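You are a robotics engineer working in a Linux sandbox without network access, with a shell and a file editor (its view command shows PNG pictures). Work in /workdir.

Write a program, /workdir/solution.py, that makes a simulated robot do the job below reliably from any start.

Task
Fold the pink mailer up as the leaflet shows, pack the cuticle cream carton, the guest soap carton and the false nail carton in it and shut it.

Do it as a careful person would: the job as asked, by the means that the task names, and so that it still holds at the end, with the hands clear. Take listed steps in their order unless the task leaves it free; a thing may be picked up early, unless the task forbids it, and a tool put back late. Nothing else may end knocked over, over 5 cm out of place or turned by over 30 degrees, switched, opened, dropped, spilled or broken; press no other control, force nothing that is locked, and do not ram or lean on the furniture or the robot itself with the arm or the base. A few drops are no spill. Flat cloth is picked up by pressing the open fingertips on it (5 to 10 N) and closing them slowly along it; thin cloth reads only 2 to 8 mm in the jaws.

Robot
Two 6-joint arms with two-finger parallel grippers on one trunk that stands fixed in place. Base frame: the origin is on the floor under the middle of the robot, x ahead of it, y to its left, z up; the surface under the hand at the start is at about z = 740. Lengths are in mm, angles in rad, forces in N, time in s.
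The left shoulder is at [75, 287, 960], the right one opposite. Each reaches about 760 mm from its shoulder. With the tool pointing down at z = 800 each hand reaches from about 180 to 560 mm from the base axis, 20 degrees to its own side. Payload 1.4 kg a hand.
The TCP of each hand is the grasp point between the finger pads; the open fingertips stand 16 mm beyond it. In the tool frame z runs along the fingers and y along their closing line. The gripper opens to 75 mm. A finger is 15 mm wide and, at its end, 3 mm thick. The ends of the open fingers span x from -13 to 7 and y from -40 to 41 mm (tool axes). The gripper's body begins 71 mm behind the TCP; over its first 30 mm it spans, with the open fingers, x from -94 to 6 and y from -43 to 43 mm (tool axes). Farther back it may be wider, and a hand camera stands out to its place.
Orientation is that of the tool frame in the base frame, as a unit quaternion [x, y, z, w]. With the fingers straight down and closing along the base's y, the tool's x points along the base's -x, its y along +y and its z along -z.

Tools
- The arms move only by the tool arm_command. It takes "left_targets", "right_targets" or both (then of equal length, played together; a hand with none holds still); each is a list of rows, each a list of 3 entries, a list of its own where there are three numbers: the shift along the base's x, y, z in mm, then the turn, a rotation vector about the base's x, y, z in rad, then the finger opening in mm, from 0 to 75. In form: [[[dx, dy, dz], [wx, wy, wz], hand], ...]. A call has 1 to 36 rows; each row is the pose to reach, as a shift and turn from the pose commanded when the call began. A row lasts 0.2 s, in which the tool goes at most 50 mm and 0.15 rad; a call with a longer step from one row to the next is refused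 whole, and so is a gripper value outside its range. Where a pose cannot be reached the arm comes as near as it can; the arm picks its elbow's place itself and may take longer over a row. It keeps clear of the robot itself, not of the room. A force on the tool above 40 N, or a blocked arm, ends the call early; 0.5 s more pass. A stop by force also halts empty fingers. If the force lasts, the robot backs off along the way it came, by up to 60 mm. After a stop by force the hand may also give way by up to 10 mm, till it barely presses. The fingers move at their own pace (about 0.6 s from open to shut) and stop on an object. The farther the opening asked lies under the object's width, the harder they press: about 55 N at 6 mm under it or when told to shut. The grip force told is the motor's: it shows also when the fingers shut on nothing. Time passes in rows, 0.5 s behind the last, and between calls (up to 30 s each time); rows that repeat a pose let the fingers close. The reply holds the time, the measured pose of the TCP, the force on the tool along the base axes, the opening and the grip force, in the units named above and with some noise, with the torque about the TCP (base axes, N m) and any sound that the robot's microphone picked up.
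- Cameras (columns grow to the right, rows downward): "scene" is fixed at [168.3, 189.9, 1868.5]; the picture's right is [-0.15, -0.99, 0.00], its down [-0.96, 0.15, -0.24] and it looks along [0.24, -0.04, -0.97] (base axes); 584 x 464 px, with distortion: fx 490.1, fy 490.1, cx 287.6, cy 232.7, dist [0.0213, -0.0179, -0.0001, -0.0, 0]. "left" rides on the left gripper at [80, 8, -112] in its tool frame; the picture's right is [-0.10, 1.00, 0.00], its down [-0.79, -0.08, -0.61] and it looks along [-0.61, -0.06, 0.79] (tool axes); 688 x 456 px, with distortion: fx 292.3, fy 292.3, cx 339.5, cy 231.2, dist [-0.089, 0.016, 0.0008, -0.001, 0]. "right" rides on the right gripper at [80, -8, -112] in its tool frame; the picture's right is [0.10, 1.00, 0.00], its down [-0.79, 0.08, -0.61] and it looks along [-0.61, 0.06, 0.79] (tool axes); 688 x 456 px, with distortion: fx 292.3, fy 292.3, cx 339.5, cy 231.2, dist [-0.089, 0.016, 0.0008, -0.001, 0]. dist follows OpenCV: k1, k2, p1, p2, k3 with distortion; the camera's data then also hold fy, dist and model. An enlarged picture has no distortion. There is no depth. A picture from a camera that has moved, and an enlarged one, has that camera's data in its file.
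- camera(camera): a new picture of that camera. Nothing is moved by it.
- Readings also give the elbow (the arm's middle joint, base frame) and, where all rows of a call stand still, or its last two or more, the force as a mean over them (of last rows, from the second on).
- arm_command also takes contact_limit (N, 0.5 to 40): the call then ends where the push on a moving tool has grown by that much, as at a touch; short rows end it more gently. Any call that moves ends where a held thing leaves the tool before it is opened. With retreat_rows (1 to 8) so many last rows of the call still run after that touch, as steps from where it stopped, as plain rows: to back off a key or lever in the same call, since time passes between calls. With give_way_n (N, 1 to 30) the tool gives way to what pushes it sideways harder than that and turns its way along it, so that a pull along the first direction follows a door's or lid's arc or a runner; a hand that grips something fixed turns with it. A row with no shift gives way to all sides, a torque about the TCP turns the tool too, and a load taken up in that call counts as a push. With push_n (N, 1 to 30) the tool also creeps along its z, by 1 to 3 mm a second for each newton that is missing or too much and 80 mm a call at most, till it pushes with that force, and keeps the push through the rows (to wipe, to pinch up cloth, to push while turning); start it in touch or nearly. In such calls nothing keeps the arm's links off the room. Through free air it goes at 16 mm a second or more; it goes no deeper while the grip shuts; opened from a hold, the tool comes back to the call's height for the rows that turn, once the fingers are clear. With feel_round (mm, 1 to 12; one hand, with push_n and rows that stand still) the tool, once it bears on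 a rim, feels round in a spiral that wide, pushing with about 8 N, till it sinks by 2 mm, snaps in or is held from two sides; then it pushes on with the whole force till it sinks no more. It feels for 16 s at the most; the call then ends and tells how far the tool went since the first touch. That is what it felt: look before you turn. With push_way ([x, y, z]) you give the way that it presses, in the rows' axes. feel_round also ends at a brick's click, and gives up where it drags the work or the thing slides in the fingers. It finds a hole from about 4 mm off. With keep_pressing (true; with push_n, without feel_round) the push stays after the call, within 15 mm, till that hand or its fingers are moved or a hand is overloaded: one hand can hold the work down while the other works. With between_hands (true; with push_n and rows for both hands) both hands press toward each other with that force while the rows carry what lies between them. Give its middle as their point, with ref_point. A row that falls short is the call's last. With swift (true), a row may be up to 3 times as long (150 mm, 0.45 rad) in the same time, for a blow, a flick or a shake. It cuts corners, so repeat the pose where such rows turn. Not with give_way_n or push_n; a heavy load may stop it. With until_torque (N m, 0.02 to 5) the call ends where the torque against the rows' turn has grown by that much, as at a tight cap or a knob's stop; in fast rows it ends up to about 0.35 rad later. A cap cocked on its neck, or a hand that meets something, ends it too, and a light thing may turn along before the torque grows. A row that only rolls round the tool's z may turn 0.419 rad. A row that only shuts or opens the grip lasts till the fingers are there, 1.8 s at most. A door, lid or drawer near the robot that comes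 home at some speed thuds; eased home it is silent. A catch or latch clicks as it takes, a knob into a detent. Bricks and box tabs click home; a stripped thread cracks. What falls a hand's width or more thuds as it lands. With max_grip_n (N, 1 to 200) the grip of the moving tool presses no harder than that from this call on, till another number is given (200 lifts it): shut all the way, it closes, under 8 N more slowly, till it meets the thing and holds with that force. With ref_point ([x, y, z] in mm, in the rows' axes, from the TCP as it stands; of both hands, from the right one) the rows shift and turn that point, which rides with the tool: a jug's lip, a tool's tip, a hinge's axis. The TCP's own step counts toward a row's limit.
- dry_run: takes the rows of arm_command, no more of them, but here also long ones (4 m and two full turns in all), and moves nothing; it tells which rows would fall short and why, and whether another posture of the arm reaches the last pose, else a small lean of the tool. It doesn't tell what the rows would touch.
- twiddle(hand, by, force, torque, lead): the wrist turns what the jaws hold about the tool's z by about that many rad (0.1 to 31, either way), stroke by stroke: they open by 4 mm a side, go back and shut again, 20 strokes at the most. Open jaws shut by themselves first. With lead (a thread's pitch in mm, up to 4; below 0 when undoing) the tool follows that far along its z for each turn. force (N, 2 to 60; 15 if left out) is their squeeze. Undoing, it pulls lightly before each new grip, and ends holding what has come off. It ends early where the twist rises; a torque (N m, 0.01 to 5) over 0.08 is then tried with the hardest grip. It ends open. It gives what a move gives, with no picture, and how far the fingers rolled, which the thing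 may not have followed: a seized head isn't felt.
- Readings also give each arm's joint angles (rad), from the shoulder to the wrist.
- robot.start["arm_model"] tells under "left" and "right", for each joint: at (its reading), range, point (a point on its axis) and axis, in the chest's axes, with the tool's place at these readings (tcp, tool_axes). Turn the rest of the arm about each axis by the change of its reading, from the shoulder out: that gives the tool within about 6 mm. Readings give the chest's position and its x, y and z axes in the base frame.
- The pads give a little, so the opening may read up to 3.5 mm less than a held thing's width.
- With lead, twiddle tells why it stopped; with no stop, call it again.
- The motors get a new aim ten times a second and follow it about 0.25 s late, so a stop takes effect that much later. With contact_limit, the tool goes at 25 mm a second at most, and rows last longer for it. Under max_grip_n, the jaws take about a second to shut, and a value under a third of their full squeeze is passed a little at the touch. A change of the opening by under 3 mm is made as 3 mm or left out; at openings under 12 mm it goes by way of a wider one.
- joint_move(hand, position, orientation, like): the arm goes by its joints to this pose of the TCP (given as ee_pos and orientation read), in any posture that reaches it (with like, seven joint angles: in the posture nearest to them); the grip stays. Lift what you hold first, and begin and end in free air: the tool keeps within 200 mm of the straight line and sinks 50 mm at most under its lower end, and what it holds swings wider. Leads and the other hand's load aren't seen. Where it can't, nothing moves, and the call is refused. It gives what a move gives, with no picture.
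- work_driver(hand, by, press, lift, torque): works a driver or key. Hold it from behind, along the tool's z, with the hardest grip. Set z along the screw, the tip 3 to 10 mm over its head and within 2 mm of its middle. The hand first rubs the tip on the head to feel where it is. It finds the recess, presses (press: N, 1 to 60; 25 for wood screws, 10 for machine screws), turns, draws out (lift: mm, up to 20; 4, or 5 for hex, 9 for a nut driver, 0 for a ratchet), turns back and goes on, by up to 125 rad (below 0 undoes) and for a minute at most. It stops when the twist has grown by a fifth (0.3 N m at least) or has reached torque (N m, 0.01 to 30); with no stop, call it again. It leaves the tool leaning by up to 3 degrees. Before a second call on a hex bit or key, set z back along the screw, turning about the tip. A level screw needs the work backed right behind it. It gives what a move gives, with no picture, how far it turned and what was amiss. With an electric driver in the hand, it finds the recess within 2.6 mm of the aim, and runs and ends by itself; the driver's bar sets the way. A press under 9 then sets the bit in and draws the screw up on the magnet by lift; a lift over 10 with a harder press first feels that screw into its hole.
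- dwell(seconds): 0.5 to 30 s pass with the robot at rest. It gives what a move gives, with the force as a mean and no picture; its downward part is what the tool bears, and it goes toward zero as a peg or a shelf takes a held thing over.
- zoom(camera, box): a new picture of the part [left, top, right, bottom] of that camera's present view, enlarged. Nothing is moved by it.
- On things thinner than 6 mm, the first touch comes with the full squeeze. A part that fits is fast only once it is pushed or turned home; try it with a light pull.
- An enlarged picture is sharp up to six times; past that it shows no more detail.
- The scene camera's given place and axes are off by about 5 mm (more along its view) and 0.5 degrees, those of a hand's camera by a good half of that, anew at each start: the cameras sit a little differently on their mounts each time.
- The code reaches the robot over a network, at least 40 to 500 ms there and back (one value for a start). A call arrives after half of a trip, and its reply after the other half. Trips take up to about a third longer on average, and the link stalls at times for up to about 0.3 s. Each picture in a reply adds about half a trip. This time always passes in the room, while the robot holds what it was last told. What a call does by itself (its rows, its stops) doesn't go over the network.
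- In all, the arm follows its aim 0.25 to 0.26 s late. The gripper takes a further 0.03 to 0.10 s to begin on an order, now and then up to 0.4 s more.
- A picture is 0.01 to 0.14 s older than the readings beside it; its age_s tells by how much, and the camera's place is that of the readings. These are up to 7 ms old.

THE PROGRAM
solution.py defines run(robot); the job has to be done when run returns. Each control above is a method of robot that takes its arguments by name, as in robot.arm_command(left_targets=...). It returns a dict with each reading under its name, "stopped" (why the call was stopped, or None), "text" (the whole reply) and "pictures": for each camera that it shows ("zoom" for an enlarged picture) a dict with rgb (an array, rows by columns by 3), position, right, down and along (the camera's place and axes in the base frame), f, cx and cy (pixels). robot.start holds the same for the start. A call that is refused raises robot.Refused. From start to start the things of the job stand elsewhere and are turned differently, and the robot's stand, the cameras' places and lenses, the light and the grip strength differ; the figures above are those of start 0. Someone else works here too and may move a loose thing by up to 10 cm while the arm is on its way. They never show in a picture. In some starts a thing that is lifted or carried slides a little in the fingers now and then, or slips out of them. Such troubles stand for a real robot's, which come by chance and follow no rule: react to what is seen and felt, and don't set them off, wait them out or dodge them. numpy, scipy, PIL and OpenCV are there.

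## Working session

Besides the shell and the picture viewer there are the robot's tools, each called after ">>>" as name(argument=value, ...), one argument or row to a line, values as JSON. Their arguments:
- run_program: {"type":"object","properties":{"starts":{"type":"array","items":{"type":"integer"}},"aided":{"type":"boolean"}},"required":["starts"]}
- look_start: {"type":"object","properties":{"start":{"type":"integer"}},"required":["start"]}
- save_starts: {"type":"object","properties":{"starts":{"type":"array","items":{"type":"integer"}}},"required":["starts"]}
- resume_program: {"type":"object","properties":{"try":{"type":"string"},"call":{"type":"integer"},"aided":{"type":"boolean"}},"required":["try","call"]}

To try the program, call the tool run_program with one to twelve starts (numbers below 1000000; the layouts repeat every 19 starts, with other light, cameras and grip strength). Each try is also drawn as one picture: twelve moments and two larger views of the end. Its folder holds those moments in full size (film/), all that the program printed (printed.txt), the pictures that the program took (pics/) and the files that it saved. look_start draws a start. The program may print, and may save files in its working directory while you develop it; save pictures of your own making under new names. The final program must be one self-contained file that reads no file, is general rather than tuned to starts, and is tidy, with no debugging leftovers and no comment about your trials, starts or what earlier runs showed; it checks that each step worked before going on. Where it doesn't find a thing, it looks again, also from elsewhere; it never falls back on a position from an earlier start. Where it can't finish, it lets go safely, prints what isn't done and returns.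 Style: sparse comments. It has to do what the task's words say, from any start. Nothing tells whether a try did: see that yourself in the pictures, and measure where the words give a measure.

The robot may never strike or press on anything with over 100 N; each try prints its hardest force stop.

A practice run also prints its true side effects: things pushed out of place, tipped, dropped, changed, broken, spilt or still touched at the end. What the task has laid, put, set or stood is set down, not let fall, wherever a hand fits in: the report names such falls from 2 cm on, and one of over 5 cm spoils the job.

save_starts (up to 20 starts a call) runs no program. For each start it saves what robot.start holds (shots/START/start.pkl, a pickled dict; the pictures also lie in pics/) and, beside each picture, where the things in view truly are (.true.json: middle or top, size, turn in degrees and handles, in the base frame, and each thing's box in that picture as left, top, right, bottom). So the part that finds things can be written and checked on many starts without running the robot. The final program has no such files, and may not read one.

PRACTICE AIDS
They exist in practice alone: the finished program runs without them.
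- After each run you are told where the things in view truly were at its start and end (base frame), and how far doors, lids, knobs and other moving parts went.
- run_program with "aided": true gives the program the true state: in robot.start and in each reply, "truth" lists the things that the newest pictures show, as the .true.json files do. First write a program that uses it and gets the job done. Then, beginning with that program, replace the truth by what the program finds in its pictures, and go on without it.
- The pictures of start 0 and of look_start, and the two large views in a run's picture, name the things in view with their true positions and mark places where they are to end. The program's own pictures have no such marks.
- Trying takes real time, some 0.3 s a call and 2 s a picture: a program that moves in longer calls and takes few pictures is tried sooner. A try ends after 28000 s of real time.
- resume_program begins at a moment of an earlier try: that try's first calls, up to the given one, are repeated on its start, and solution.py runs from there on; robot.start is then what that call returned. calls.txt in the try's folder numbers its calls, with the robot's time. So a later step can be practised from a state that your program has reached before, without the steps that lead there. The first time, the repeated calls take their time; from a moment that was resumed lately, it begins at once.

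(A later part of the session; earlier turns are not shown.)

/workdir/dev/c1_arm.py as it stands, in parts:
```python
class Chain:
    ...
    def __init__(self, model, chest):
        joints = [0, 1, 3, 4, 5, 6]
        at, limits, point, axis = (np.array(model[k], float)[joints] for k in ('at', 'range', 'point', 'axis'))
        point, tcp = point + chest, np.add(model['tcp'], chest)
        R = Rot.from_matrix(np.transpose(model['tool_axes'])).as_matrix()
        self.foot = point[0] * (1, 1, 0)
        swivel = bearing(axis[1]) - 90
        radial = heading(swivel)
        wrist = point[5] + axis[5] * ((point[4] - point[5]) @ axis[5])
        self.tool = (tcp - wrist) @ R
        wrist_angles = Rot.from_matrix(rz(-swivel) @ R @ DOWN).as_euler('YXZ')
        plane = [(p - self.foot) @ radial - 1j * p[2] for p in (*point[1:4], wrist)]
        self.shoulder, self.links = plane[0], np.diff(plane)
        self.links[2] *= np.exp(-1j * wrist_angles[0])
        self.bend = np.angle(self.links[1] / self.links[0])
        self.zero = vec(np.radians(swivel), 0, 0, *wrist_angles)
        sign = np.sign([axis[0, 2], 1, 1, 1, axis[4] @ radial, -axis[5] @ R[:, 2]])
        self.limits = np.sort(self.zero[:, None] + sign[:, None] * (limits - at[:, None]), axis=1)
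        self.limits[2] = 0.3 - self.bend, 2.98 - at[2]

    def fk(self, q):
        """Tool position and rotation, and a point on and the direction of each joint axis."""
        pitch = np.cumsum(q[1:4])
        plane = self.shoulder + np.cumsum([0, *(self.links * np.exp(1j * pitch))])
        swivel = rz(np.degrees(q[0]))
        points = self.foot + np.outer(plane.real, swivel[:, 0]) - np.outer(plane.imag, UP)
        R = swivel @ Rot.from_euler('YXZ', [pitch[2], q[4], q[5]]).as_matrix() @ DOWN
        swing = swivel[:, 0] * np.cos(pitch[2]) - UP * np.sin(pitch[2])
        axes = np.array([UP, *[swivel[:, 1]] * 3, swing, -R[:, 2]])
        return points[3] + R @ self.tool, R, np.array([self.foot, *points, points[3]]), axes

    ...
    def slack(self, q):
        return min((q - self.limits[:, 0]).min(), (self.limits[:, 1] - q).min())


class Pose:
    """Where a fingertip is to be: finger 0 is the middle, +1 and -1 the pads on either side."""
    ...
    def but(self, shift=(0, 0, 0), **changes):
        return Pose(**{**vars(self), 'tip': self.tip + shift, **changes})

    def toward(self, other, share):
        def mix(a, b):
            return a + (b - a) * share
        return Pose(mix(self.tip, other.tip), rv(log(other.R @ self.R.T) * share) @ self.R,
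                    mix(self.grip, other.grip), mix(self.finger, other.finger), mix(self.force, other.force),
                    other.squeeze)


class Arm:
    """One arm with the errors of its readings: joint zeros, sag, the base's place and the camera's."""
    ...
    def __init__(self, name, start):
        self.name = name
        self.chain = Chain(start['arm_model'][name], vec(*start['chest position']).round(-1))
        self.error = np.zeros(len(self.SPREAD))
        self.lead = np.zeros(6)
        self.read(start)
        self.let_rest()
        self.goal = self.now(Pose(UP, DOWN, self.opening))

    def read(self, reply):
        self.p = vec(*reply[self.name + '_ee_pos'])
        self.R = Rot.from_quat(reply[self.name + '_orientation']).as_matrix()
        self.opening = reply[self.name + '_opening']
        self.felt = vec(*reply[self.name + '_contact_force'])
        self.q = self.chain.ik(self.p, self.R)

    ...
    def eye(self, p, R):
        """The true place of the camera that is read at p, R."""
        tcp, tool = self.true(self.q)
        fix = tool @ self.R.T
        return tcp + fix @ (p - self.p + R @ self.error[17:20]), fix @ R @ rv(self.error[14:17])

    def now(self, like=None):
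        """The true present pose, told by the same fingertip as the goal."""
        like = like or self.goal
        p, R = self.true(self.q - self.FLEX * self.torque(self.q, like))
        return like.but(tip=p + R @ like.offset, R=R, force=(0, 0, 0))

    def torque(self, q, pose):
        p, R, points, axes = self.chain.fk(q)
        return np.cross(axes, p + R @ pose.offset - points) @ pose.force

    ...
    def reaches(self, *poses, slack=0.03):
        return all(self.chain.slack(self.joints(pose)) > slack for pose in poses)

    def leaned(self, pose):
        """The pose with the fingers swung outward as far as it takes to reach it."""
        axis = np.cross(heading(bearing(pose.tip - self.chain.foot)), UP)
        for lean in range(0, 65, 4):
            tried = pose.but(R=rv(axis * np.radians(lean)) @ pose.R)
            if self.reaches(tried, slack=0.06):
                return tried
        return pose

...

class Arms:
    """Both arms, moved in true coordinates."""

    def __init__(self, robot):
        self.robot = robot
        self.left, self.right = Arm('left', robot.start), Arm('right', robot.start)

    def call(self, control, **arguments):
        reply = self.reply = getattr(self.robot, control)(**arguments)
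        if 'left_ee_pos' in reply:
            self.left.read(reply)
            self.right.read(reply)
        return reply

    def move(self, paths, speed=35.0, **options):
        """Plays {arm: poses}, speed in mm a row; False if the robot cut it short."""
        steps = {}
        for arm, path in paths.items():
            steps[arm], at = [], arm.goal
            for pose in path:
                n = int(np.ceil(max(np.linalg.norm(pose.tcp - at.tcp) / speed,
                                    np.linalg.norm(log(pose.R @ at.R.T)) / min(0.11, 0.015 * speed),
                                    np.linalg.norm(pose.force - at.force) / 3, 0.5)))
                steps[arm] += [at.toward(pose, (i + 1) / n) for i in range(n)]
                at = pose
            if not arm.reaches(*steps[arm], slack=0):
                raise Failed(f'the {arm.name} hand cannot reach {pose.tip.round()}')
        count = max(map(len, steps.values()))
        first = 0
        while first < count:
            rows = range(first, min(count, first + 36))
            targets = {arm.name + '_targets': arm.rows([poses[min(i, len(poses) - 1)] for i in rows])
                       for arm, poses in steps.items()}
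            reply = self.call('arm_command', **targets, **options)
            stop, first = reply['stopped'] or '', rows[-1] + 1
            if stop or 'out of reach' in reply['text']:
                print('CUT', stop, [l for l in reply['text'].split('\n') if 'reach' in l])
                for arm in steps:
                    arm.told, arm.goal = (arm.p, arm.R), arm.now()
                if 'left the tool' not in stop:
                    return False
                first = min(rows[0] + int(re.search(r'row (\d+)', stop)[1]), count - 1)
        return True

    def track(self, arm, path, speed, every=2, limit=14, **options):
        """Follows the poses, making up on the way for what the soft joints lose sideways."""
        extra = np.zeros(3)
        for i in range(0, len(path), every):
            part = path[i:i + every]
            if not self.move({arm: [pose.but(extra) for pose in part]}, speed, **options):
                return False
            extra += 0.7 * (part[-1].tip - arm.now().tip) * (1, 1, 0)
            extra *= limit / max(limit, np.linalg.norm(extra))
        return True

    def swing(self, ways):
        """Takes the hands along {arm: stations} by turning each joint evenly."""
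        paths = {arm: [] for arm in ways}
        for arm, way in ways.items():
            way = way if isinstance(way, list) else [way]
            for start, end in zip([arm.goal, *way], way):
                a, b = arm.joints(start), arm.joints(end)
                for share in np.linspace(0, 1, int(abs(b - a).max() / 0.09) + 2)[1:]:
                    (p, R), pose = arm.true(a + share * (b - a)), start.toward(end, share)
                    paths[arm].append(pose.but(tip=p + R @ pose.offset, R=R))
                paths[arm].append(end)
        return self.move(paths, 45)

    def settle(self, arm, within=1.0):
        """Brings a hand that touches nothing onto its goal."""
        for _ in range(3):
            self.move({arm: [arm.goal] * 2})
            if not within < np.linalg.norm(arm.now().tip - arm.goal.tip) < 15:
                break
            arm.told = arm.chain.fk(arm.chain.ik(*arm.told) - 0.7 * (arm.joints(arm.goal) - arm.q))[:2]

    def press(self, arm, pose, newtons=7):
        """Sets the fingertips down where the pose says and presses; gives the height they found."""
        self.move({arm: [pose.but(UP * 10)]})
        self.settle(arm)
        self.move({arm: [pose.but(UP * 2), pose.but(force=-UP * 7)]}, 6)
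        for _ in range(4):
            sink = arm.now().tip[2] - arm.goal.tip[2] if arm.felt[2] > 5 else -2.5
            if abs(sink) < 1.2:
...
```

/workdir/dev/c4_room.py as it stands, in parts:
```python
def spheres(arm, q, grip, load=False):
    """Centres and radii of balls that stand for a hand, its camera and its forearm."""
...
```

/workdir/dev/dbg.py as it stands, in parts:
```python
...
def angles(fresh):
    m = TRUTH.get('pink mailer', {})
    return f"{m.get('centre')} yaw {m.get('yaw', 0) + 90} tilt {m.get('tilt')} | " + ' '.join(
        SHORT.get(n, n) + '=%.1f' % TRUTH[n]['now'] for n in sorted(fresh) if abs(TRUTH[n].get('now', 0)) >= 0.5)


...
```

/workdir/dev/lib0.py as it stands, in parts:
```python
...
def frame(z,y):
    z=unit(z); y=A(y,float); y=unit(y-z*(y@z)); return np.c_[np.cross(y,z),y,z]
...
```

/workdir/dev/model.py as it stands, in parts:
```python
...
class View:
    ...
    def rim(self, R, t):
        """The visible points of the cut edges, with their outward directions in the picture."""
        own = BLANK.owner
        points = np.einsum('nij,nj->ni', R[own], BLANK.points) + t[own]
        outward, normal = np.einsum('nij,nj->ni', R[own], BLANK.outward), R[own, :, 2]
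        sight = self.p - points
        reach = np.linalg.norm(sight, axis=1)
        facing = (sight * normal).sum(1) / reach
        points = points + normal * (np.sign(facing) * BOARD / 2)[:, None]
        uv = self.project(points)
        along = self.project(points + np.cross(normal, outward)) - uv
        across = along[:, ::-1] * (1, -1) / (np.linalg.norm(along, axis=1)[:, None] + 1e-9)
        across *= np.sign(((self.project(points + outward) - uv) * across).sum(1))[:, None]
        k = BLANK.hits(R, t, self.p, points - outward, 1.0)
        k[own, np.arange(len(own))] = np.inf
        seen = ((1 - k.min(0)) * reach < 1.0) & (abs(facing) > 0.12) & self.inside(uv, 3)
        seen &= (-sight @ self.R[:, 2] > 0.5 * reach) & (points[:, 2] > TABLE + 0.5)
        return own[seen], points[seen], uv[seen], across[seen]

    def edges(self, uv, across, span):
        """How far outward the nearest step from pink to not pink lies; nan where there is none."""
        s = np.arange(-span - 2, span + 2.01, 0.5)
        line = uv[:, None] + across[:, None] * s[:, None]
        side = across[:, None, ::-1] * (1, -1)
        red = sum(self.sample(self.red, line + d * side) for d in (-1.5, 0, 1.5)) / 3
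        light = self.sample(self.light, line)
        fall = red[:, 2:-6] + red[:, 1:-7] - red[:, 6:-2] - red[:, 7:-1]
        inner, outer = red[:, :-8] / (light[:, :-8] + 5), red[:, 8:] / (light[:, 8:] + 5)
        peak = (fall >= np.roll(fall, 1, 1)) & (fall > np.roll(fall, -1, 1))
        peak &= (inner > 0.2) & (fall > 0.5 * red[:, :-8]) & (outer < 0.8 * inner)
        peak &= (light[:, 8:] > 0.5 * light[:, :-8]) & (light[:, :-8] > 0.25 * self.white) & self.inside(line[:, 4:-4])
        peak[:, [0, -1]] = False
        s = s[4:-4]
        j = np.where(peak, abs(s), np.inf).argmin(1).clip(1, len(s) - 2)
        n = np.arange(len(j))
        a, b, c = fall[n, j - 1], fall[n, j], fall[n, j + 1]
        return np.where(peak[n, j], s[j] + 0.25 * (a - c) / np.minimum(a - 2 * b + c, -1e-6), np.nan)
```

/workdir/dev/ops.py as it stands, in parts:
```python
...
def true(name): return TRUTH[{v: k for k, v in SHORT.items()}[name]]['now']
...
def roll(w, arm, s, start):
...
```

View /workdir/tmp/a.png

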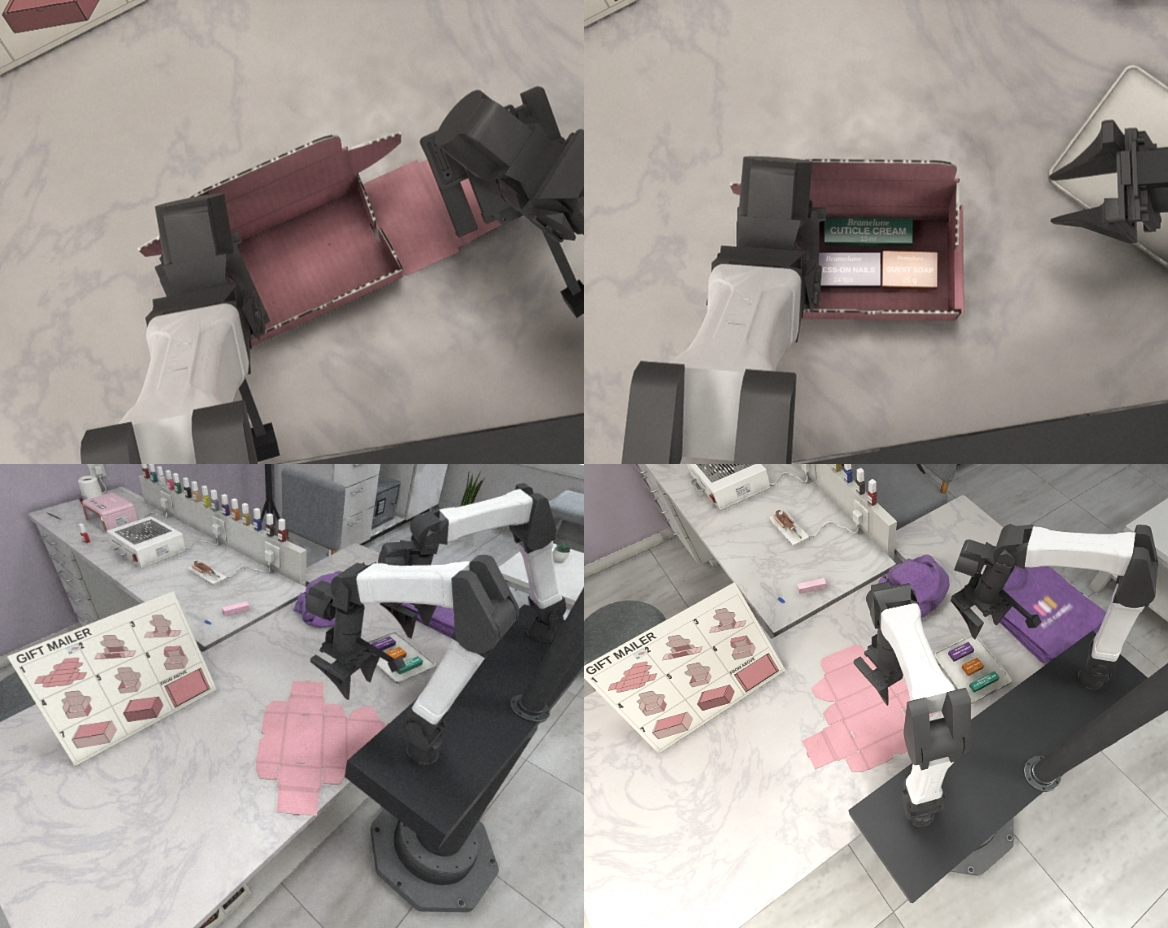

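```bash
cd /workdir && mkdir -p dev/old && cp dev/c[0-9]_*.py dev/dbg.py dev/common.py dev/ops.py dev/harness.py dev/mk.sh dev/old/ && mv dev/e[0-9]*.py dev/lib0.py dev/model.py dev/replay.py dev/ops_085.py dev/old/ && rm dev/common.py dev/ops.py dev/harness.py dev/dbg.py
cat > dev/c0_base.py <<'P'
"""Folds the pink mailer, packs the three cartons in it and shuts it."""
import heapq
import re
from functools import partial
from itertools import product

import cv2
import numpy as np
from scipy.spatial.distance import cdist
from scipy.spatial.transform import Rotation as Rot

TABLE = 740.0
BOARD = 2.8
X, Y, UP = np.eye(3)
DOWN = np.diag([-1.0, 1.0, -1.0])
SIDE = {1: 'L', -1: 'R'}


class Failed(Exception):
    """A step that could not be done."""


class Blocked(Failed):
    """A move that the robot cut short."""


def vec(*values):
    return np.array(values, float)


def norm(v):
    return np.linalg.norm(v, axis=-1)


def unit(v):
    return v / (norm(v)[..., None] + 1e-9)


def turn(axis, degrees):
    return Rot.from_rotvec(axis * np.radians(degrees)).as_matrix()


def rv(rotvec):
    return Rot.from_rotvec(rotvec).as_matrix()


def log(R):
    return Rot.from_matrix(R).as_rotvec()


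def rz(degrees):
    c, s = np.cos(np.radians(degrees)), np.sin(np.radians(degrees))
    return np.array([[c, -s, 0], [s, c, 0], [0, 0, 1]])


def heading(degrees):
    return rz(degrees)[:, 0]


def bearing(v):
    return np.degrees(np.arctan2(v[1], v[0]))


def wrap(degrees):
    return (degrees + 180) % 360 - 180


def ramp(value, start, end):
    return float(np.clip((value - start) / (end - start), 0, 1))


def aimed(facing=0.0, ahead=0.0, left=0.0):
    """A hand whose camera is opposite to `facing`, its fingertips swung ahead and to the left."""
    return rz(facing) @ turn(Y, -ahead) @ turn(X, left) @ DOWN


P
python3 - <<'P'
s=open('/workdir/dev/old/c1_arm.py').read()
head=s[:s.index('class Arms:')]
head=head.replace("""        tcp, tool = self.true(self.q)
        fix = tool @ self.R.T""","""        tcp, tool = self.true(self.q - self.FLEX * self.torque(self.q, self.goal))
        fix = tool @ self.R.T""")
head=head.replace("""        self.goal = self.now(Pose(UP, DOWN, self.opening))

""","""        self.goal = self.now(Pose(UP, DOWN, self.opening))
        self.trail = []

""")
head=head.replace('''        for lean in range(0, 65, 4):
            tried = pose.but(R=rv(axis * np.radians(lean)) @ pose.R)
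            if self.reaches(tried, slack=0.06):
                return tried
        return pose''','''        for lean in range(0, 65, 3):
            tried = pose.but(R=turn(axis, lean) @ pose.R)
            if self.chain.slack(self.joints(tried))[:4].min() > 0.05:
                return tried
        return pose''')
head=head.replace("return min((q - self.limits[:, 0]).min(), (self.limits[:, 1] - q).min())","return np.minimum(q - self.limits[:, 0], self.limits[:, 1] - q)")
head=head.replace("self.chain.slack(self.joints(pose)) > slack","self.chain.slack(self.joints(pose)).min() > slack")
head=head.replace("rz(-swivel) @ R @ DOWN","rz(-swivel) @ R @ DOWN")
tail='''class Arms:
    """Both arms, moved in true coordinates."""

    def __init__(self, robot):
        self.robot = robot
        self.left, self.right = self.both = Arm('left', robot.start), Arm('right', robot.start)
        self.clicks = 0

    def call(self, control, **arguments):
        try:
            reply = getattr(self.robot, control)(**arguments)
        except self.robot.Refused as refusal:
            raise Failed(f'the robot refused: {refusal}') from None
        if 'left_ee_pos' in reply:
            for arm in self.both:
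                arm.read(reply)
        self.clicks += len(re.findall(r'heard.*click', reply['text']))
        return reply

    def move(self, paths, speed=35.0, **options):
        """Plays {arm: poses}, speed in mm a row."""
        steps = {}
        for arm, path in paths.items():
            steps[arm] = []
            for at, pose in zip([arm.goal, *path], path):
                n = int(np.ceil(max(norm(pose.tcp - at.tcp) / speed, norm(pose.force - at.force) / 3, 0.5,
                                    norm(log(pose.R @ at.R.T)) / min(0.11, 0.015 * speed))))
                steps[arm] += [at.toward(pose, (i + 1) / n) for i in range(n)]
            if not arm.reaches(*steps[arm], slack=0):
                raise Failed(f'the {arm.name} hand cannot reach {path[-1].tip.round()}')
        count = max(map(len, steps.values()))
        first = 0
        while first < count:
            rows = range(first, min(count, first + 36))
            parts = {arm: [poses[min(i, len(poses) - 1)] for i in rows] for arm, poses in steps.items()}
            reply = self.call('arm_command', **{arm.name + '_targets': arm.rows(part) for arm, part in parts.items()},
                              **options)
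            stop = reply['stopped'] or ('out of reach' if 'out of reach' in reply['text'] else '')
            row = re.search(r'row (\\d+)', stop)
            played = int(row[1]) if row else len(rows)
            for arm, part in parts.items():
                arm.trail += part[:played]
            first += played
            if stop:
                self.take_up(steps)
                if 'left the tool' not in stop:
                    raise Blocked(stop)
                first = min(first, count - 1)

    def take_up(self, moving):
        """After a stop both arms rest where they are, so a hand that was pressing has to be told again."""
        for arm in self.both:
            arm.told = arm.p, arm.R
            if arm in moving:
                arm.goal = arm.now()
        for arm in self.both:
            if arm.goal.force.any():
                self.move({arm: [arm.goal]})

    def swing(self, ways):
        """Takes the hands along {arm: stations} by turning each joint evenly."""
        paths = {arm: [] for arm in ways}
        for arm, way in ways.items():
            for start, end in zip([arm.goal, *way], way):
                a, b = arm.joints(start), arm.joints(end)
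                for share in np.linspace(0, 1, int(abs(b - a).max() / 0.09) + 2)[1:]:
                    (p, R), pose = arm.true(a + share * (b - a)), start.toward(end, share)
                    paths[arm].append(pose.but(tip=p + R @ pose.offset, R=R))
                paths[arm].append(end)
            paths[arm].append(way[-1])
        self.move(paths, 45)
        for arm in ways:
            arm.trail = [arm.goal]


'''
open('/workdir/dev/c1_arm.py','w').write(head+tail)
P
cat > dev/c2_blank.py <<'P'
def panels():
    """Name, parent, hinge and outline of each panel as it lies flat, and which of its sides are cut edges.

    The mailer's x runs from the floor's middle toward the lid, its y to the left.
    """
    def mirrored(half):
        return half + [(x, -y) for x, y in half[::-1]]

    out = [('floor', None, (0, 0), (0, 0), mirrored([(-51.5, 88.3), (51.5, 88.3)]), ()),
           ('front', 'floor', (-51.5, 0), (0, 1), mirrored([(-113.6, 85), (-51.5, 85)]), (3,)),
           ('back', 'floor', (51.5, 0), (0, -1), mirrored([(51.5, 85), (114.7, 85)]), ()),
           ('lid', 'back', (114.7, 0), (0, -1), mirrored([(114.7, 77), (214.2, 77)]), ()),
           ('flap', 'lid', (214.2, 0), (0, -1),
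            mirrored([(214.2, 71.8), (250, 71.8), (257, 70), (263, 66), (268, 59), (270.5, 50)]), range(11))]
    ear = [(54.5, 85), (53.5, 127.5), (57.5, 131), (96, 131), (110.4, 105.7), (112, 85)]
    wing = [(117.5, 77), (119.5, 86), (123.5, 95), (132, 107.5), (144, 119), (159.5, 130), (187.5, 130), (207.5, 77)]
    for s, side in SIDE.items():
        for name, parent, hinge, outline, cut in (
                ('fear', 'front', 85, [(-x, y) for x, y in ear], range(5)),
                ('bear', 'back', 85, ear, range(5)),
                ('wing', 'lid', 77, wing, range(7)),
                ('outer', 'floor', 88.3, [(-52.5, 88.3), (-52.5, 151.4), (52.5, 151.4), (52.5, 88.3)], (0, 2)),
                ('top', 'outer' + side, 151.4, [(-48.6, 151.4), (-48.6, 158), (48.6, 158), (48.6, 151.4)], (0, 2)),
                ('inner', 'top' + side, 158, [(-48.5, 158), (-45.3, 218.4), (45.3, 218.4), (48.5, 158)], range(3))):
            out.append((name + side, parent, (0, s * hinge), (s, 0), [(x, s * y) for x, y in outline], cut))
    return out


class Blank:
    """The mailer as stiff panels on hinges, with points along its cut edges and creases."""

    SPACING = 6.0

    def __init__(self):
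        names, parents, pivots, axes, outlines, cuts = zip(*panels())
        self.index = {name: i for i, name in enumerate(names)}
        self.parent = [self.index.get(name) for name in parents]
        self.pivot, self.axis = (np.pad(np.array(v, float), ((0, 0), (0, 1))) for v in (pivots, axes))
        self.chain = np.zeros((len(names), len(names)), bool)
        corners, normals, points = [], [], []
        for i, (name, outline, cut) in enumerate(zip(names, outlines, cuts)):
            if i:
                self.chain[i] = self.chain[self.parent[i]]
                self.chain[i, i] = True
            poly = np.pad(np.array(outline, float), ((0, 0), (0, 1)))
            step = np.roll(poly, -1, 0) - poly
            normal = unit(np.cross(step, UP))
            normal *= np.sign(((poly - poly.mean(0)) * normal).sum(1))[:, None]
            corners.append(np.pad(poly, ((0, 12 - len(poly)), (0, 0)), 'edge'))
            normals.append(np.pad(normal, ((0, 12 - len(poly)), (0, 0)), 'edge'))
            for k in range(len(poly)):
                crease = i and not np.cross(self.axis[i], poly[[k, (k + 1) % len(poly)]] - self.pivot[i]).any()
                n = max(1, round(norm(step[k]) / self.SPACING))
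                for p in poly[k] + np.outer((np.arange(n) + 0.5) / n, step[k]):
                    notch = name == 'front' and abs(p[1]) < 15 or name.startswith('inner') and abs(p[0]) < 12
                    if crease or k in cut and not notch:
                        points.append((i, self.parent[i] if crease else i, *p, *normal[k]))
        self.corners, self.normals = np.array(corners), np.array(normals)
        self.offsets = (self.corners * self.normals).sum(2)
        points = np.array(points)
        self.owner, self.mate = points[:, :2].T.astype(int)
        self.points, self.outward = points[:, 2:5], points[:, 5:]

    def frames(self, angles):
        """Rotation and shift of each panel from flat coordinates to the mailer's axes."""
        turns = Rot.from_rotvec(self.axis * np.radians(angles)[:, None]).as_matrix()
        R, t = turns.copy(), np.tile(UP * BOARD / 2, (len(turns), 1))
        for i, j in enumerate(self.parent[1:], 1):
            R[i] = R[j] @ turns[i]
            t[i] = t[j] + (R[j] - R[i]) @ self.pivot[i]
        return R, t

    def beside(self, flat):
        """How far points, given in each panel's flat coordinates, lie outside its outline."""
        return (self.normals @ flat.transpose(0, 2, 1) - self.offsets[..., None]).max(1)

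    def crossings(self, R, t, eye, points):
        """For each panel and point, how far beyond the point the sight line passes through the panel."""
        flat, sight = (points - t[:, None]) @ R, unit(points - eye) @ R
        beyond = -flat[..., 2] / np.where(abs(sight[..., 2]) < 1e-6, 1e-6, sight[..., 2])
        return np.where(self.beside(flat + beyond[..., None] * sight) < 0.5, beyond, 0)


BLANK = Blank()


def white_of(picture):
    """The colour of the pale surroundings, which tells the camera's cast."""
    rgb = np.float32(picture['rgb']).reshape(-1, 3)
    rgb = rgb[rgb.sum(1) >= np.percentile(rgb.sum(1), 60)]
    red = (rgb[:, 0] - rgb[:, 1]) / rgb.sum(1)
    return np.median(rgb[red <= np.percentile(red, 70)], axis=0)


class View:
    """A picture freed of its lens and colour cast; R holds its right, down and along as columns."""

    HUES = {'pink': (-11, 24), 'orange': (27, 12), 'green': (165, 25), 'purple': (276, 18)}

    def __init__(self, picture, white):
        self.p = vec(*picture['position'])
        self.R = Rot.from_matrix(np.transpose([picture[k] for k in ('right', 'down', 'along')])).as_matrix()
        self.f, self.c = vec(picture['f'], picture.get('fy', picture['f'])), vec(picture['cx'], picture['cy'])
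        lens = np.r_[np.c_[np.diag(self.f), self.c], [UP]]
        rgb = cv2.undistort(np.float32(picture['rgb']), lens, vec(*picture.get('dist', np.zeros(5)))) / white
        self.size = np.array(rgb.shape[1::-1])
        self.light, self.red = rgb.mean(2), rgb[..., 0] - rgb[..., 1]
        hue, saturation, value = cv2.split(cv2.cvtColor(cv2.GaussianBlur(rgb, (3, 3), 0), cv2.COLOR_RGB2HSV))
        coloured = (saturation > 0.15) & (saturation * value > 0.06)
        self.colours = {name: coloured & (abs(wrap(hue - middle)) < width)
                        for name, (middle, width) in self.HUES.items()}
        self.hidden = cv2.morphologyEx(np.uint8((value < 0.33) & ~coloured), cv2.MORPH_OPEN, np.ones((5, 5)))
        xx = xy = yy = 0
        for image in (np.log(self.light + 0.08), 1.5 * self.red / (self.light + 0.1)):
            image = cv2.GaussianBlur(image, (0, 0), 1)
            dx, dy = cv2.Sobel(image, -1, 1, 0) / 8, cv2.Sobel(image, -1, 0, 1) / 8
            xx, xy, yy = xx + dx * dx, xy + dx * dy, yy + dy * dy
        xx, xy, yy = (cv2.GaussianBlur(v, (0, 0), 1.2) for v in (xx, xy, yy))
        self.grain = np.dstack([xx - yy, 2 * xy]) / (xx + yy + 0.001)[..., None]

    def project(self, points):
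        q = (points - self.p) @ self.R
        return np.clip(q[..., :2] / np.maximum(q[..., 2:], 5) * self.f + self.c, -8000, 8000)

    def lift(self, uv, z):
        """The point at a height that is seen at a pixel."""
        ray = self.R @ np.r_[(uv - self.c) / self.f, 1]
        return self.p + ray * (z - self.p[2]) / ray[2]

    def inside(self, uv, border=3):
        return ((uv > border) & (uv < self.size - 1 - border)).all(-1)

    def hide(self, centres, radii):
        """Marks where these balls of the robot may be in the way, and weighs each pixel for the mailer."""
        depth = (centres - self.p) @ self.R[:, 2]
        for uv, z, r in zip(self.project(centres), depth, radii):
            if z > r:
                cv2.circle(self.hidden, tuple(map(int, uv)), int(self.f[0] * (r + 3) / z), 1, -1)
        for colour in ('orange', 'green', 'purple'):
            self.hidden |= cv2.morphologyEx(np.uint8(self.colours[colour]), cv2.MORPH_OPEN, np.ones((5, 5)))
        self.hidden = cv2.dilate(self.hidden, np.ones((5, 5))) & ~self.colours['pink']
        self.evidence = np.float32(2.0 * self.colours['pink'] - 1 + self.hidden)[::2, ::2].copy()

    @staticmethod
    def sample(image, uv):
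        uv = np.float32(uv)
        return cv2.remap(image, uv[..., 0], uv[..., 1], cv2.INTER_LINEAR, borderMode=cv2.BORDER_REPLICATE)

    def rim(self, R, t):
        """The mailer's visible edge points, their outward directions in the picture, and which border on no pink."""
        own, mate = BLANK.owner, BLANK.mate
        points = np.einsum('nij,nj->ni', R[own], BLANK.points) + t[own]
        outward, onward = (np.einsum('nij,nj->ni', R[i], BLANK.outward) for i in (own, mate))
        normal, sight = R[own, :, 2], unit(self.p - points)
        along = np.cross(normal, outward)
        aside = unit(np.cross(sight, along))
        aside *= np.sign((aside * outward).sum(1))[:, None]
        facing, cut = (sight * normal).sum(1), own == mate
        beyond = BLANK.crossings(R, t, self.p, points)
        beyond[own, range(len(own))] = beyond[mate, range(len(own))] = 0
        seen = np.where(cut, abs(facing) > 0.12, (aside * onward).sum(1) < -0.02) & (beyond.min(0) > -1.5)
        plain = (beyond.max(0) < 4) | cut & ((sight * outward).sum(1) > 0.3)
        points = points + BOARD / 2 * np.where(cut[:, None], normal * np.sign(facing)[:, None], aside)
        uv = self.project(points)
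        step = self.project(points + along) - uv
        across = unit(step[:, ::-1] * (1, -1))
        across *= np.sign(((self.project(points + aside) - uv) * across).sum(1))[:, None]
        seen &= self.inside(uv) & (sight @ self.R[:, 2] < -0.5)
        seen &= self.sample(self.hidden, (uv + 2 * across)[None])[0] == 0
        return own[seen], points[seen], uv[seen], across[seen], norm(step[seen]) * BLANK.SPACING, plain[seen]

    def agreement(self, R, t):
        """How well the mailer so posed explains the pink area and the edges in the picture."""
        shape = np.zeros_like(self.evidence)
        for poly in np.int32(self.project(BLANK.corners @ R.transpose(0, 2, 1) + t[:, None]) * 4):
            cv2.fillConvexPoly(shape, poly, 1, shift=3)
        score = 4 * float((shape * self.evidence).sum())
        _, _, uv, across, length, _ = self.rim(R, t)
        if len(uv):
            (a, b), (u, v) = self.sample(self.grain, uv[None])[0].T, across.T
            score += 5 * length @ (a * (u * u - v * v) + b * 2 * u * v - 0.35)
        return score / 150

    def edges(self, uv, across, span):
        """How far outward the nearest step from pink to not pink lies; nan where there is none."""
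        s = np.arange(-span - 2, span + 2.01, 0.5)
        line = uv[:, None] + across[:, None] * s[:, None]
        side = across[:, None, ::-1] * (1, -1)
        red = sum(self.sample(self.red, line + d * side) for d in (-1.5, 0, 1.5)) / 3
        light, hidden = self.sample(self.light, line), self.sample(self.hidden, line)
        fall = red[:, 2:-6] + red[:, 1:-7] - red[:, 6:-2] - red[:, 7:-1]
        inner, outer = red[:, :-8] / (light[:, :-8] + 0.03), red[:, 8:] / (light[:, 8:] + 0.03)
        peak = (fall >= np.roll(fall, 1, 1)) & (fall > np.roll(fall, -1, 1))
        peak &= (inner > 0.18) & (fall > 0.5 * red[:, :-8]) & (outer < 0.8 * inner)
        peak &= (hidden[:, 8:] == 0) & (light[:, :-8] > 0.2) & self.inside(line[:, 4:-4], 2)
        peak[:, [0, -1]] = False
        s = s[4:-4]
        j = np.where(peak, abs(s), np.inf).argmin(1).clip(1, len(s) - 2)
        n = np.arange(len(j))
        a, b, c = fall[n, j - 1], fall[n, j], fall[n, j + 1]
        return np.where(peak[n, j], s[j] + 0.25 * (a - c) / np.minimum(a - 2 * b + c, -1e-6), np.nan)


P
cat > dev/c3_world.py <<'P'
class World:
    """What is known of the mailer and of the cameras' errors, as one Gaussian estimate."""

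    SLOTS = {'place': slice(0, 3), 'angles': slice(3, 20), 'scene': slice(20, 26),
             'left': slice(26, 46), 'right': slice(46, 66)}

    def __init__(self, robot):
        self.arms = Arms(robot)
        self.whites = {camera: white_of(picture) for camera, picture in robot.start['pictures'].items()}
        self.overview = View(robot.start['pictures']['scene'], self.whites['scene'])
        self.x = np.zeros(66)
        self.place, self.angles = self.x[self.SLOTS['place']], self.x[self.SLOTS['angles']]
        for arm in self.arms.both:
            arm.error = self.x[self.SLOTS[arm.name]]
        self.forget()

    def forget(self):
        self.x[:] = 0
        self.C = np.diag(np.r_[np.zeros(20), np.radians([0.5] * 3), [6] * 3, Arm.SPREAD, Arm.SPREAD] ** 2)
        self.seen = self.x[:20].copy()
        self.jitter = np.r_[np.radians([0.12] * 3), [0.5] * 3]

    def freeze(self):
        """Ends the calibration; what it has missed counts as noise from here on."""
        self.C[20:], self.C[:, 20:] = 0, 0
        self.jitter = self.jitter * 2

    def __getitem__(self, name):
        return self.angles[BLANK.index[name]]

    def spread(self, name):
        return np.sqrt(np.diag(self.C)[3 + BLANK.index[name]])

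    def point(self, p):
        """From the mailer's axes, z above the table, to the base frame."""
        return vec(*self.place[:2], TABLE) + rz(self.place[2]) @ p

    def local(self, p):
        return (p - vec(*self.place[:2], TABLE)) @ rz(self.place[2])

    def frames(self, state=None):
        state = self.x[:20] if state is None else state
        R, t = BLANK.frames(state[3:])
        return rz(state[2]) @ R, t @ rz(state[2]).T + (state[0], state[1], TABLE)

    def on(self, panel, x, y, z=0.0, **angles):
        """A point of a panel, given as it lies flat, in the mailer's axes with some hinges at other angles."""
        R, t = BLANK.frames([angles.get(name, self[name]) for name in BLANK.index])
        return R[BLANK.index[panel]] @ (x, y, z) + t[BLANK.index[panel]]

    def expect(self, spread, **angles):
        for name, angle in angles.items():
            self.angles[BLANK.index[name]] = angle
        self.doubt(**dict.fromkeys(angles, spread))

    def doubt(self, mm=0.0, **angles):
        """Forgets what a push may have changed."""
        self.C[range(3), range(3)] += vec(mm, mm, mm / 2) ** 2
        for name, spread in angles.items():
            i = 3 + BLANK.index[name]
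            self.C[i, i] += spread ** 2

    def view(self, camera, centre=None, radius=0):
        """A new picture; of the scene camera, an enlarged one round a point if that is given."""
        if centre is None:
            picture = self.arms.call('camera', camera=camera)['pictures'][camera]
        else:
            whole = self.overview
            half = np.minimum(whole.f[0] * radius / norm(centre - whole.p) * vec(1.26, 1), whole.size / 2)
            middle = np.clip(whole.project(centre), half, whole.size - half)
            box = [int(v) for v in (*middle - half, *middle + half)]
            picture = self.arms.call('zoom', camera=camera, box=box)['pictures']['zoom']
        view = View(picture, self.whites[camera])
        view.camera, view.told = camera, (view.p, view.R)
        self.aim(view)
        view.hide(*self.obstructions(camera))
        return view

    def obstructions(self, camera):
        """Balls for the arms that a camera does not ride on."""
        balls = []
        for arm in self.arms.both:
            if arm.name != camera:
                joints = arm.chain.fk(arm.q)[2]
                balls += [spheres(arm, arm.q, arm.opening), (np.linspace(joints[1], joints[2], 8), np.full(8, 55))]
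        return map(np.concatenate, zip(*balls))

    def aim(self, view, jitter=np.zeros(6)):
        """Puts the view's camera where it truly is; gives the twists of the errors behind that."""
        twists = np.zeros((len(self.x) + 6, 6))
        slot = self.SLOTS[view.camera]
        if view.camera == 'scene':
            p, R = view.told[0] + self.x[slot][3:], rv(self.x[slot][:3]) @ view.told[1]
            about = vec(*self.place[:2], TABLE)
            twists[slot] = np.block([[np.eye(3), np.cross(p, np.eye(3))], [np.zeros((3, 3)), np.eye(3)]])
        else:
            arm = getattr(self.arms, view.camera)
            p, R = arm.eye(*view.told)
            twists[slot], about = arm.twists(p, R), arm.p
        twists[-6:] = np.block([[np.eye(3), np.cross(about, np.eye(3))], [np.zeros((3, 3)), np.eye(3)]])
        view.p, view.R = about + rv(jitter[:3]) @ (p - about) + jitter[3:], rv(jitter[:3]) @ R
        return twists

    def search(self, views):
        """Tries out the values of whatever is in doubt and keeps those that explain the pictures best."""
        state, prior = self.x[:20], self.x[:20].copy()
        spread = np.sqrt(np.diag(self.C)[:20]) + 1e-3
        steps = np.diag(np.r_[3, 3, 1.5, [4] * 17])
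        loose = [i for i in range(20) if spread[i] > 0.7 * steps[i, i]]

        def scan(step, counts):
            tried = [s for s in state + np.outer(counts, step) if (abs(s[3:] - 35) < 100).all()] or [state]
            scores = vec(*(sum(view.agreement(*self.frames(s)) for view in views)
                           - 1.5 * np.log1p(((s - prior) / spread) ** 2).sum() for s in tried))
            state[:] = tried[scores.argmax()]
            odds = np.exp(scores - scores.max())
            return np.sqrt(odds @ (tried - state) ** 2 / odds.sum())

        def sweep(i, reach):
            n = int(np.ceil(min(reach * spread[i], 140) / steps[i, i]))
            return scan(steps[i], range(-n, n + 1))[i]

        change = np.r_[0, 0, 0, (self.seen - prior)[3:]]
        if abs(change).max() > 8:
            scan(change, np.linspace(0, 1, int(abs(change).max() / 6) + 2))
        for i in loose:
            sweep(i, 3)
        pairs = [steps[BLANK.parent[i - 3] + 3] - steps[i] for i in loose if i > 3 and BLANK.parent[i - 3] + 3 in loose]
        for step in pairs:
            scan(step, range(-3, 4))
        for i in loose:
            left = np.hypot(sweep(i, 2), 0.8 * steps[i, i])
            scan(steps[i] / 3, (-1, 0, 1))
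            if left < spread[i]:
                self.C[i], self.C[:, i] = 0, 0
                self.C[i, i] = left ** 2

    def slopes(self, view, twists, R, t, own, points, across):
        """How far each edge point moves across its edge in the picture for each unknown."""
        uv = view.project(points)
        pull = np.stack([((view.project(points + step) - uv) * across).sum(1) for step in np.eye(3)], 1)
        wrench = np.c_[np.cross(points, pull), pull]
        J = -wrench @ twists.T
        axes = np.radians(np.r_[[UP], np.einsum('nij,nj->ni', R, BLANK.axis)])
        pivots = np.r_[t[:1], np.einsum('nij,nj->ni', R, BLANK.pivot) + t]
        J[:, :2] = pull[:, :2]
        J[:, 2:20] = wrench @ np.c_[axes, np.cross(pivots, axes)].T
        J[:, 3:20] *= BLANK.chain[own]
        return J

    def fit(self, views):
        """Moves the estimate onto the edges seen; gives the share of the predicted edges that were found."""
        n, count = len(self.x), len(views)
        prior = np.r_[self.x, np.zeros(6 * count)]
        C0 = np.diag(np.r_[np.zeros(n), np.tile(self.jitter, count) ** 2])
        C0[:n, :n] = self.C
        x = prior
        for shrink in (1, 0.7, 0.45, 0.3, 0.2, 0.1, 0, 0):
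            R, t = self.frames()
            parts = []
            for k, view in enumerate(views):
                slot = slice(n + 6 * k, n + 6 * k + 6)
                twists = self.aim(view, x[slot])
                *rim, plain = view.rim(R, t)
                own, points, uv, across, _ = (v[plain] for v in rim)
                if len(own):
                    J = np.pad(self.slopes(view, twists, R, t, own, points, across), ((0, 0), (0, 6 * count - 6)))
                    J[:, n:] = np.roll(J[:, n:], 6 * k, 1)
                    reach = np.clip(3 * shrink * np.sqrt((J @ C0 * J).sum(1)), 3, 40)
                    parts.append((J, reach, view.edges(uv, across, reach.max())))
            if not parts:
                return 0.0
            J, reach, miss = map(np.concatenate, zip(*parts))
            found = abs(miss) < reach
            J, left, scale = J[found], miss[found], reach[found] / 5
            target = left + J @ (x - prior)
            for _ in range(4):
                weight = 1 / (1 + (left / scale) ** 2) / (1.5 * scale) ** 2
                C = np.linalg.solve(np.eye(len(x)) + C0 @ (J.T * weight) @ J, C0)
                x = prior + C @ (J.T @ (weight * target))
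                left = target - J @ (x - prior)
            self.x[:] = x[:n]
        self.C = (C + C.T)[:n, :n] / 2
        return (abs(left) < 1.3).sum() / (len(found) + 10)

    def observe(self, views, search=True):
        """Takes the pictures in, unless the mailer in them is too unlike the estimate."""
        x, C = self.x.copy(), self.C.copy()
        if search:
            self.search(views)
        if self.fit(views) > 0.45:
            self.seen = self.x[:20].copy()
            return True
        self.x[:], self.C = x, C
        for view in views:
            self.aim(view)
        return False

    def find(self):
        """Looks for the mailer, folded as far as it is, anywhere on the table."""
        view, cell = self.view('scene'), 4.0
        x, y = np.meshgrid(np.arange(-200, 1100, cell), np.arange(-700, 1000, cell))
        uv = view.project(np.stack([x, y, np.full_like(x, TABLE)], -1))
        evidence = view.sample(view.evidence, uv / 2) * np.float32(view.inside(uv))
        centre, best = self.place[:2] if self.place.any() else vec(380, 200), []
        for yaw in range(-180, 180, 4):
            R, t = self.frames(np.r_[centre, yaw, self.angles])
            rays = BLANK.corners @ R.transpose(0, 2, 1) + t[:, None] - view.p
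            shadow = (view.p + rays * (TABLE - view.p[2]) / rays[..., 2:])[..., :2] - centre
            shape = np.zeros((161, 161), np.float32)
            for poly in np.int32(shadow / cell + 80.5):
                cv2.fillConvexPoly(shape, poly, 1)
            _, score, _, (i, j) = cv2.minMaxLoc(cv2.matchTemplate(evidence, shape, cv2.TM_CCORR))
            best.append((score, score / shape.sum(), x[j + 80, i + 80], y[j + 80, i + 80], yaw))
        _, share, *place = max(best)
        if share < 0.3:
            return False
        self.place[:] = place
        self.C[:3], self.C[:, :3] = 0, 0
        self.doubt(8)
        return self.observe([self.view('scene', self.point(vec(50, 0, 30)), 300)])


P
```

```text
(no output)
```

```bash
cd /workdir && grep -h heard runs/07[6-9]*/trace.txt runs/08[0-5]*/trace.txt 2>/dev/null | tr -s ' ' | cut -c1-200 | head; grep -h "SOUND" runs/07[6-9]*/log.txt runs/08[0-5]*/log.txt | head -8; grep -ho "\(stopped\|row [0-9]\).*" runs/08[0-5]*/trace.txt | cut -c1-150 | sort | uniq -c | head; grep -h CUT runs/0[6-8]*/log.txt | cut -c1-200 | head -8; cat tmp/clear.py | head -40
```

```text
[558] r tip [-14.6 -86.6 9.9] err [-2.6 -1.6 -3.1] want [ 0. -3. -25.5] F [ 0.6 5.2 33.8] g 8.7 heard: click
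[403] SOUND left joints allow a turn about the tool's z of: [1.571, -2.618]
[405] SOUND left joints allow a turn about the tool's z of: [1.571, -2.618]
[407] SOUND left joints allow a turn about the tool's z of: [1.571, -2.618]
[407] SOUND heard: click
[409] SOUND left joints allow a turn about the tool's z of: [1.571, -2.618]
[411] SOUND left joints allow a turn about the tool's z of: [1.571, -2.618]
[413] SOUND left joints allow a turn about the tool's z of: [1.571, -2.618]
[423] SOUND left joints allow a turn about the tool's z of: [1.571, -2.618]
[352] CUT stopped in row 4 (left hand): the force on the tool passed its limit at 45 N (the readings are from after the stop); the commanded pose is now the measured one []
[351] CUT stopped in row 4 (left hand): the force on the tool passed its limit at 46 N (the readings are from after the stop); the commanded pose is now the measured one []
[359] CUT stopped in row 3 (left hand): the held thing left the tool; the commanded pose is now the measured one []
[352] CUT stopped in row 4 (left hand): the held thing left the tool; the commanded pose is now the measured one []
[354] CUT stopped in row 2 (left hand): the held thing left the tool; the commanded pose is now the measured one []
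[361] CUT stopped in row 7 (left hand): the force on the tool passed its limit at 42 N (the readings are from after the stop); the commanded pose is now the measured one []
[363] CUT stopped in row 4 (left hand): the force on the tool passed its limit at 42 N (the readings are from after the stop); the commanded pose is now the measured one []
[364] CUT stopped in row 6 (left hand): the force on the tool passed its limit at 45 N (the readings are from after the stop); the commanded pose is now the measured one []
def _box(x,y,z,step=6):
    g=np.stack(np.meshgrid(*[np.linspace(a,b,max(2,int(abs(b-a)/step)+1)) for a,b in (x,y,z)]),-1).reshape(-1,3)
    return g[((g==g.min(0))|(g==g.max(0))).any(1)]
def hand_points(grip,side):
    P={}
    f=[]
    for d in np.arange(0,72,4.):
        x0=6-np.interp(d,(0,17,35,53,62),(10,27,42,69,98)); t=np.interp(d,(0,62),(3,28))
        for s in (1,-1):
            for x in np.linspace(x0,6,6): f+=[(x,s*(grip/2+t),18-d),(x,s*grip/2,18-d)]
    P['finger']=np.array(f)
    P['rail']=_box((-94,6),(-52,52),(-101,-71))
    P['motor']=np.array([(-44+33*np.cos(a),33*np.sin(a),z) for a in np.arange(0,6.3,0.3) for z in range(-210,-100,8)])
    P['cam']=np.r_[_box((58,104),(side*8-22,side*8+22),(-140,-96)),_box((-10,60),(-15,15),(-150,-125))]
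    return P
def clearance(w,arm,pose,other=None):
    R,t=w.frames(); out={}
    H={k:pose.tcp+v@pose.R.T for k,v in hand_points(pose.grip,1 if arm.name=='left' else -1).items()}
    for k,P in H.items():
        if k!='finger': out[k,'table']=P[:,2].min()-TABLE
        else: out['flare','table']=P[len(P)//4:,2].min()-TABLE
        out[k,'BODY']=np.maximum(P[:,0]-168,np.maximum(P[:,2]-865,abs(P[:,1])-260)).min()
        for i,(n,o) in enumerate(BLANK.borders):
            q=(P-t[i])@R[i]; d=np.hypot(np.maximum((q[:,:2]@n.T-o).max(1),0),q[:,2])-1.4
            out[k,BLANK.names[i]]=d.min()
        if other is not None:
            from scipy.spatial import cKDTree
            O=np.concatenate([other.goal.tcp+v@other.goal.R.T for v in hand_points(other.goal.grip,1 if other.name=='left' else -1).values()])
            out[k,'HAND']=cKDTree(O).query(P)[0].min()-10
    return out
```

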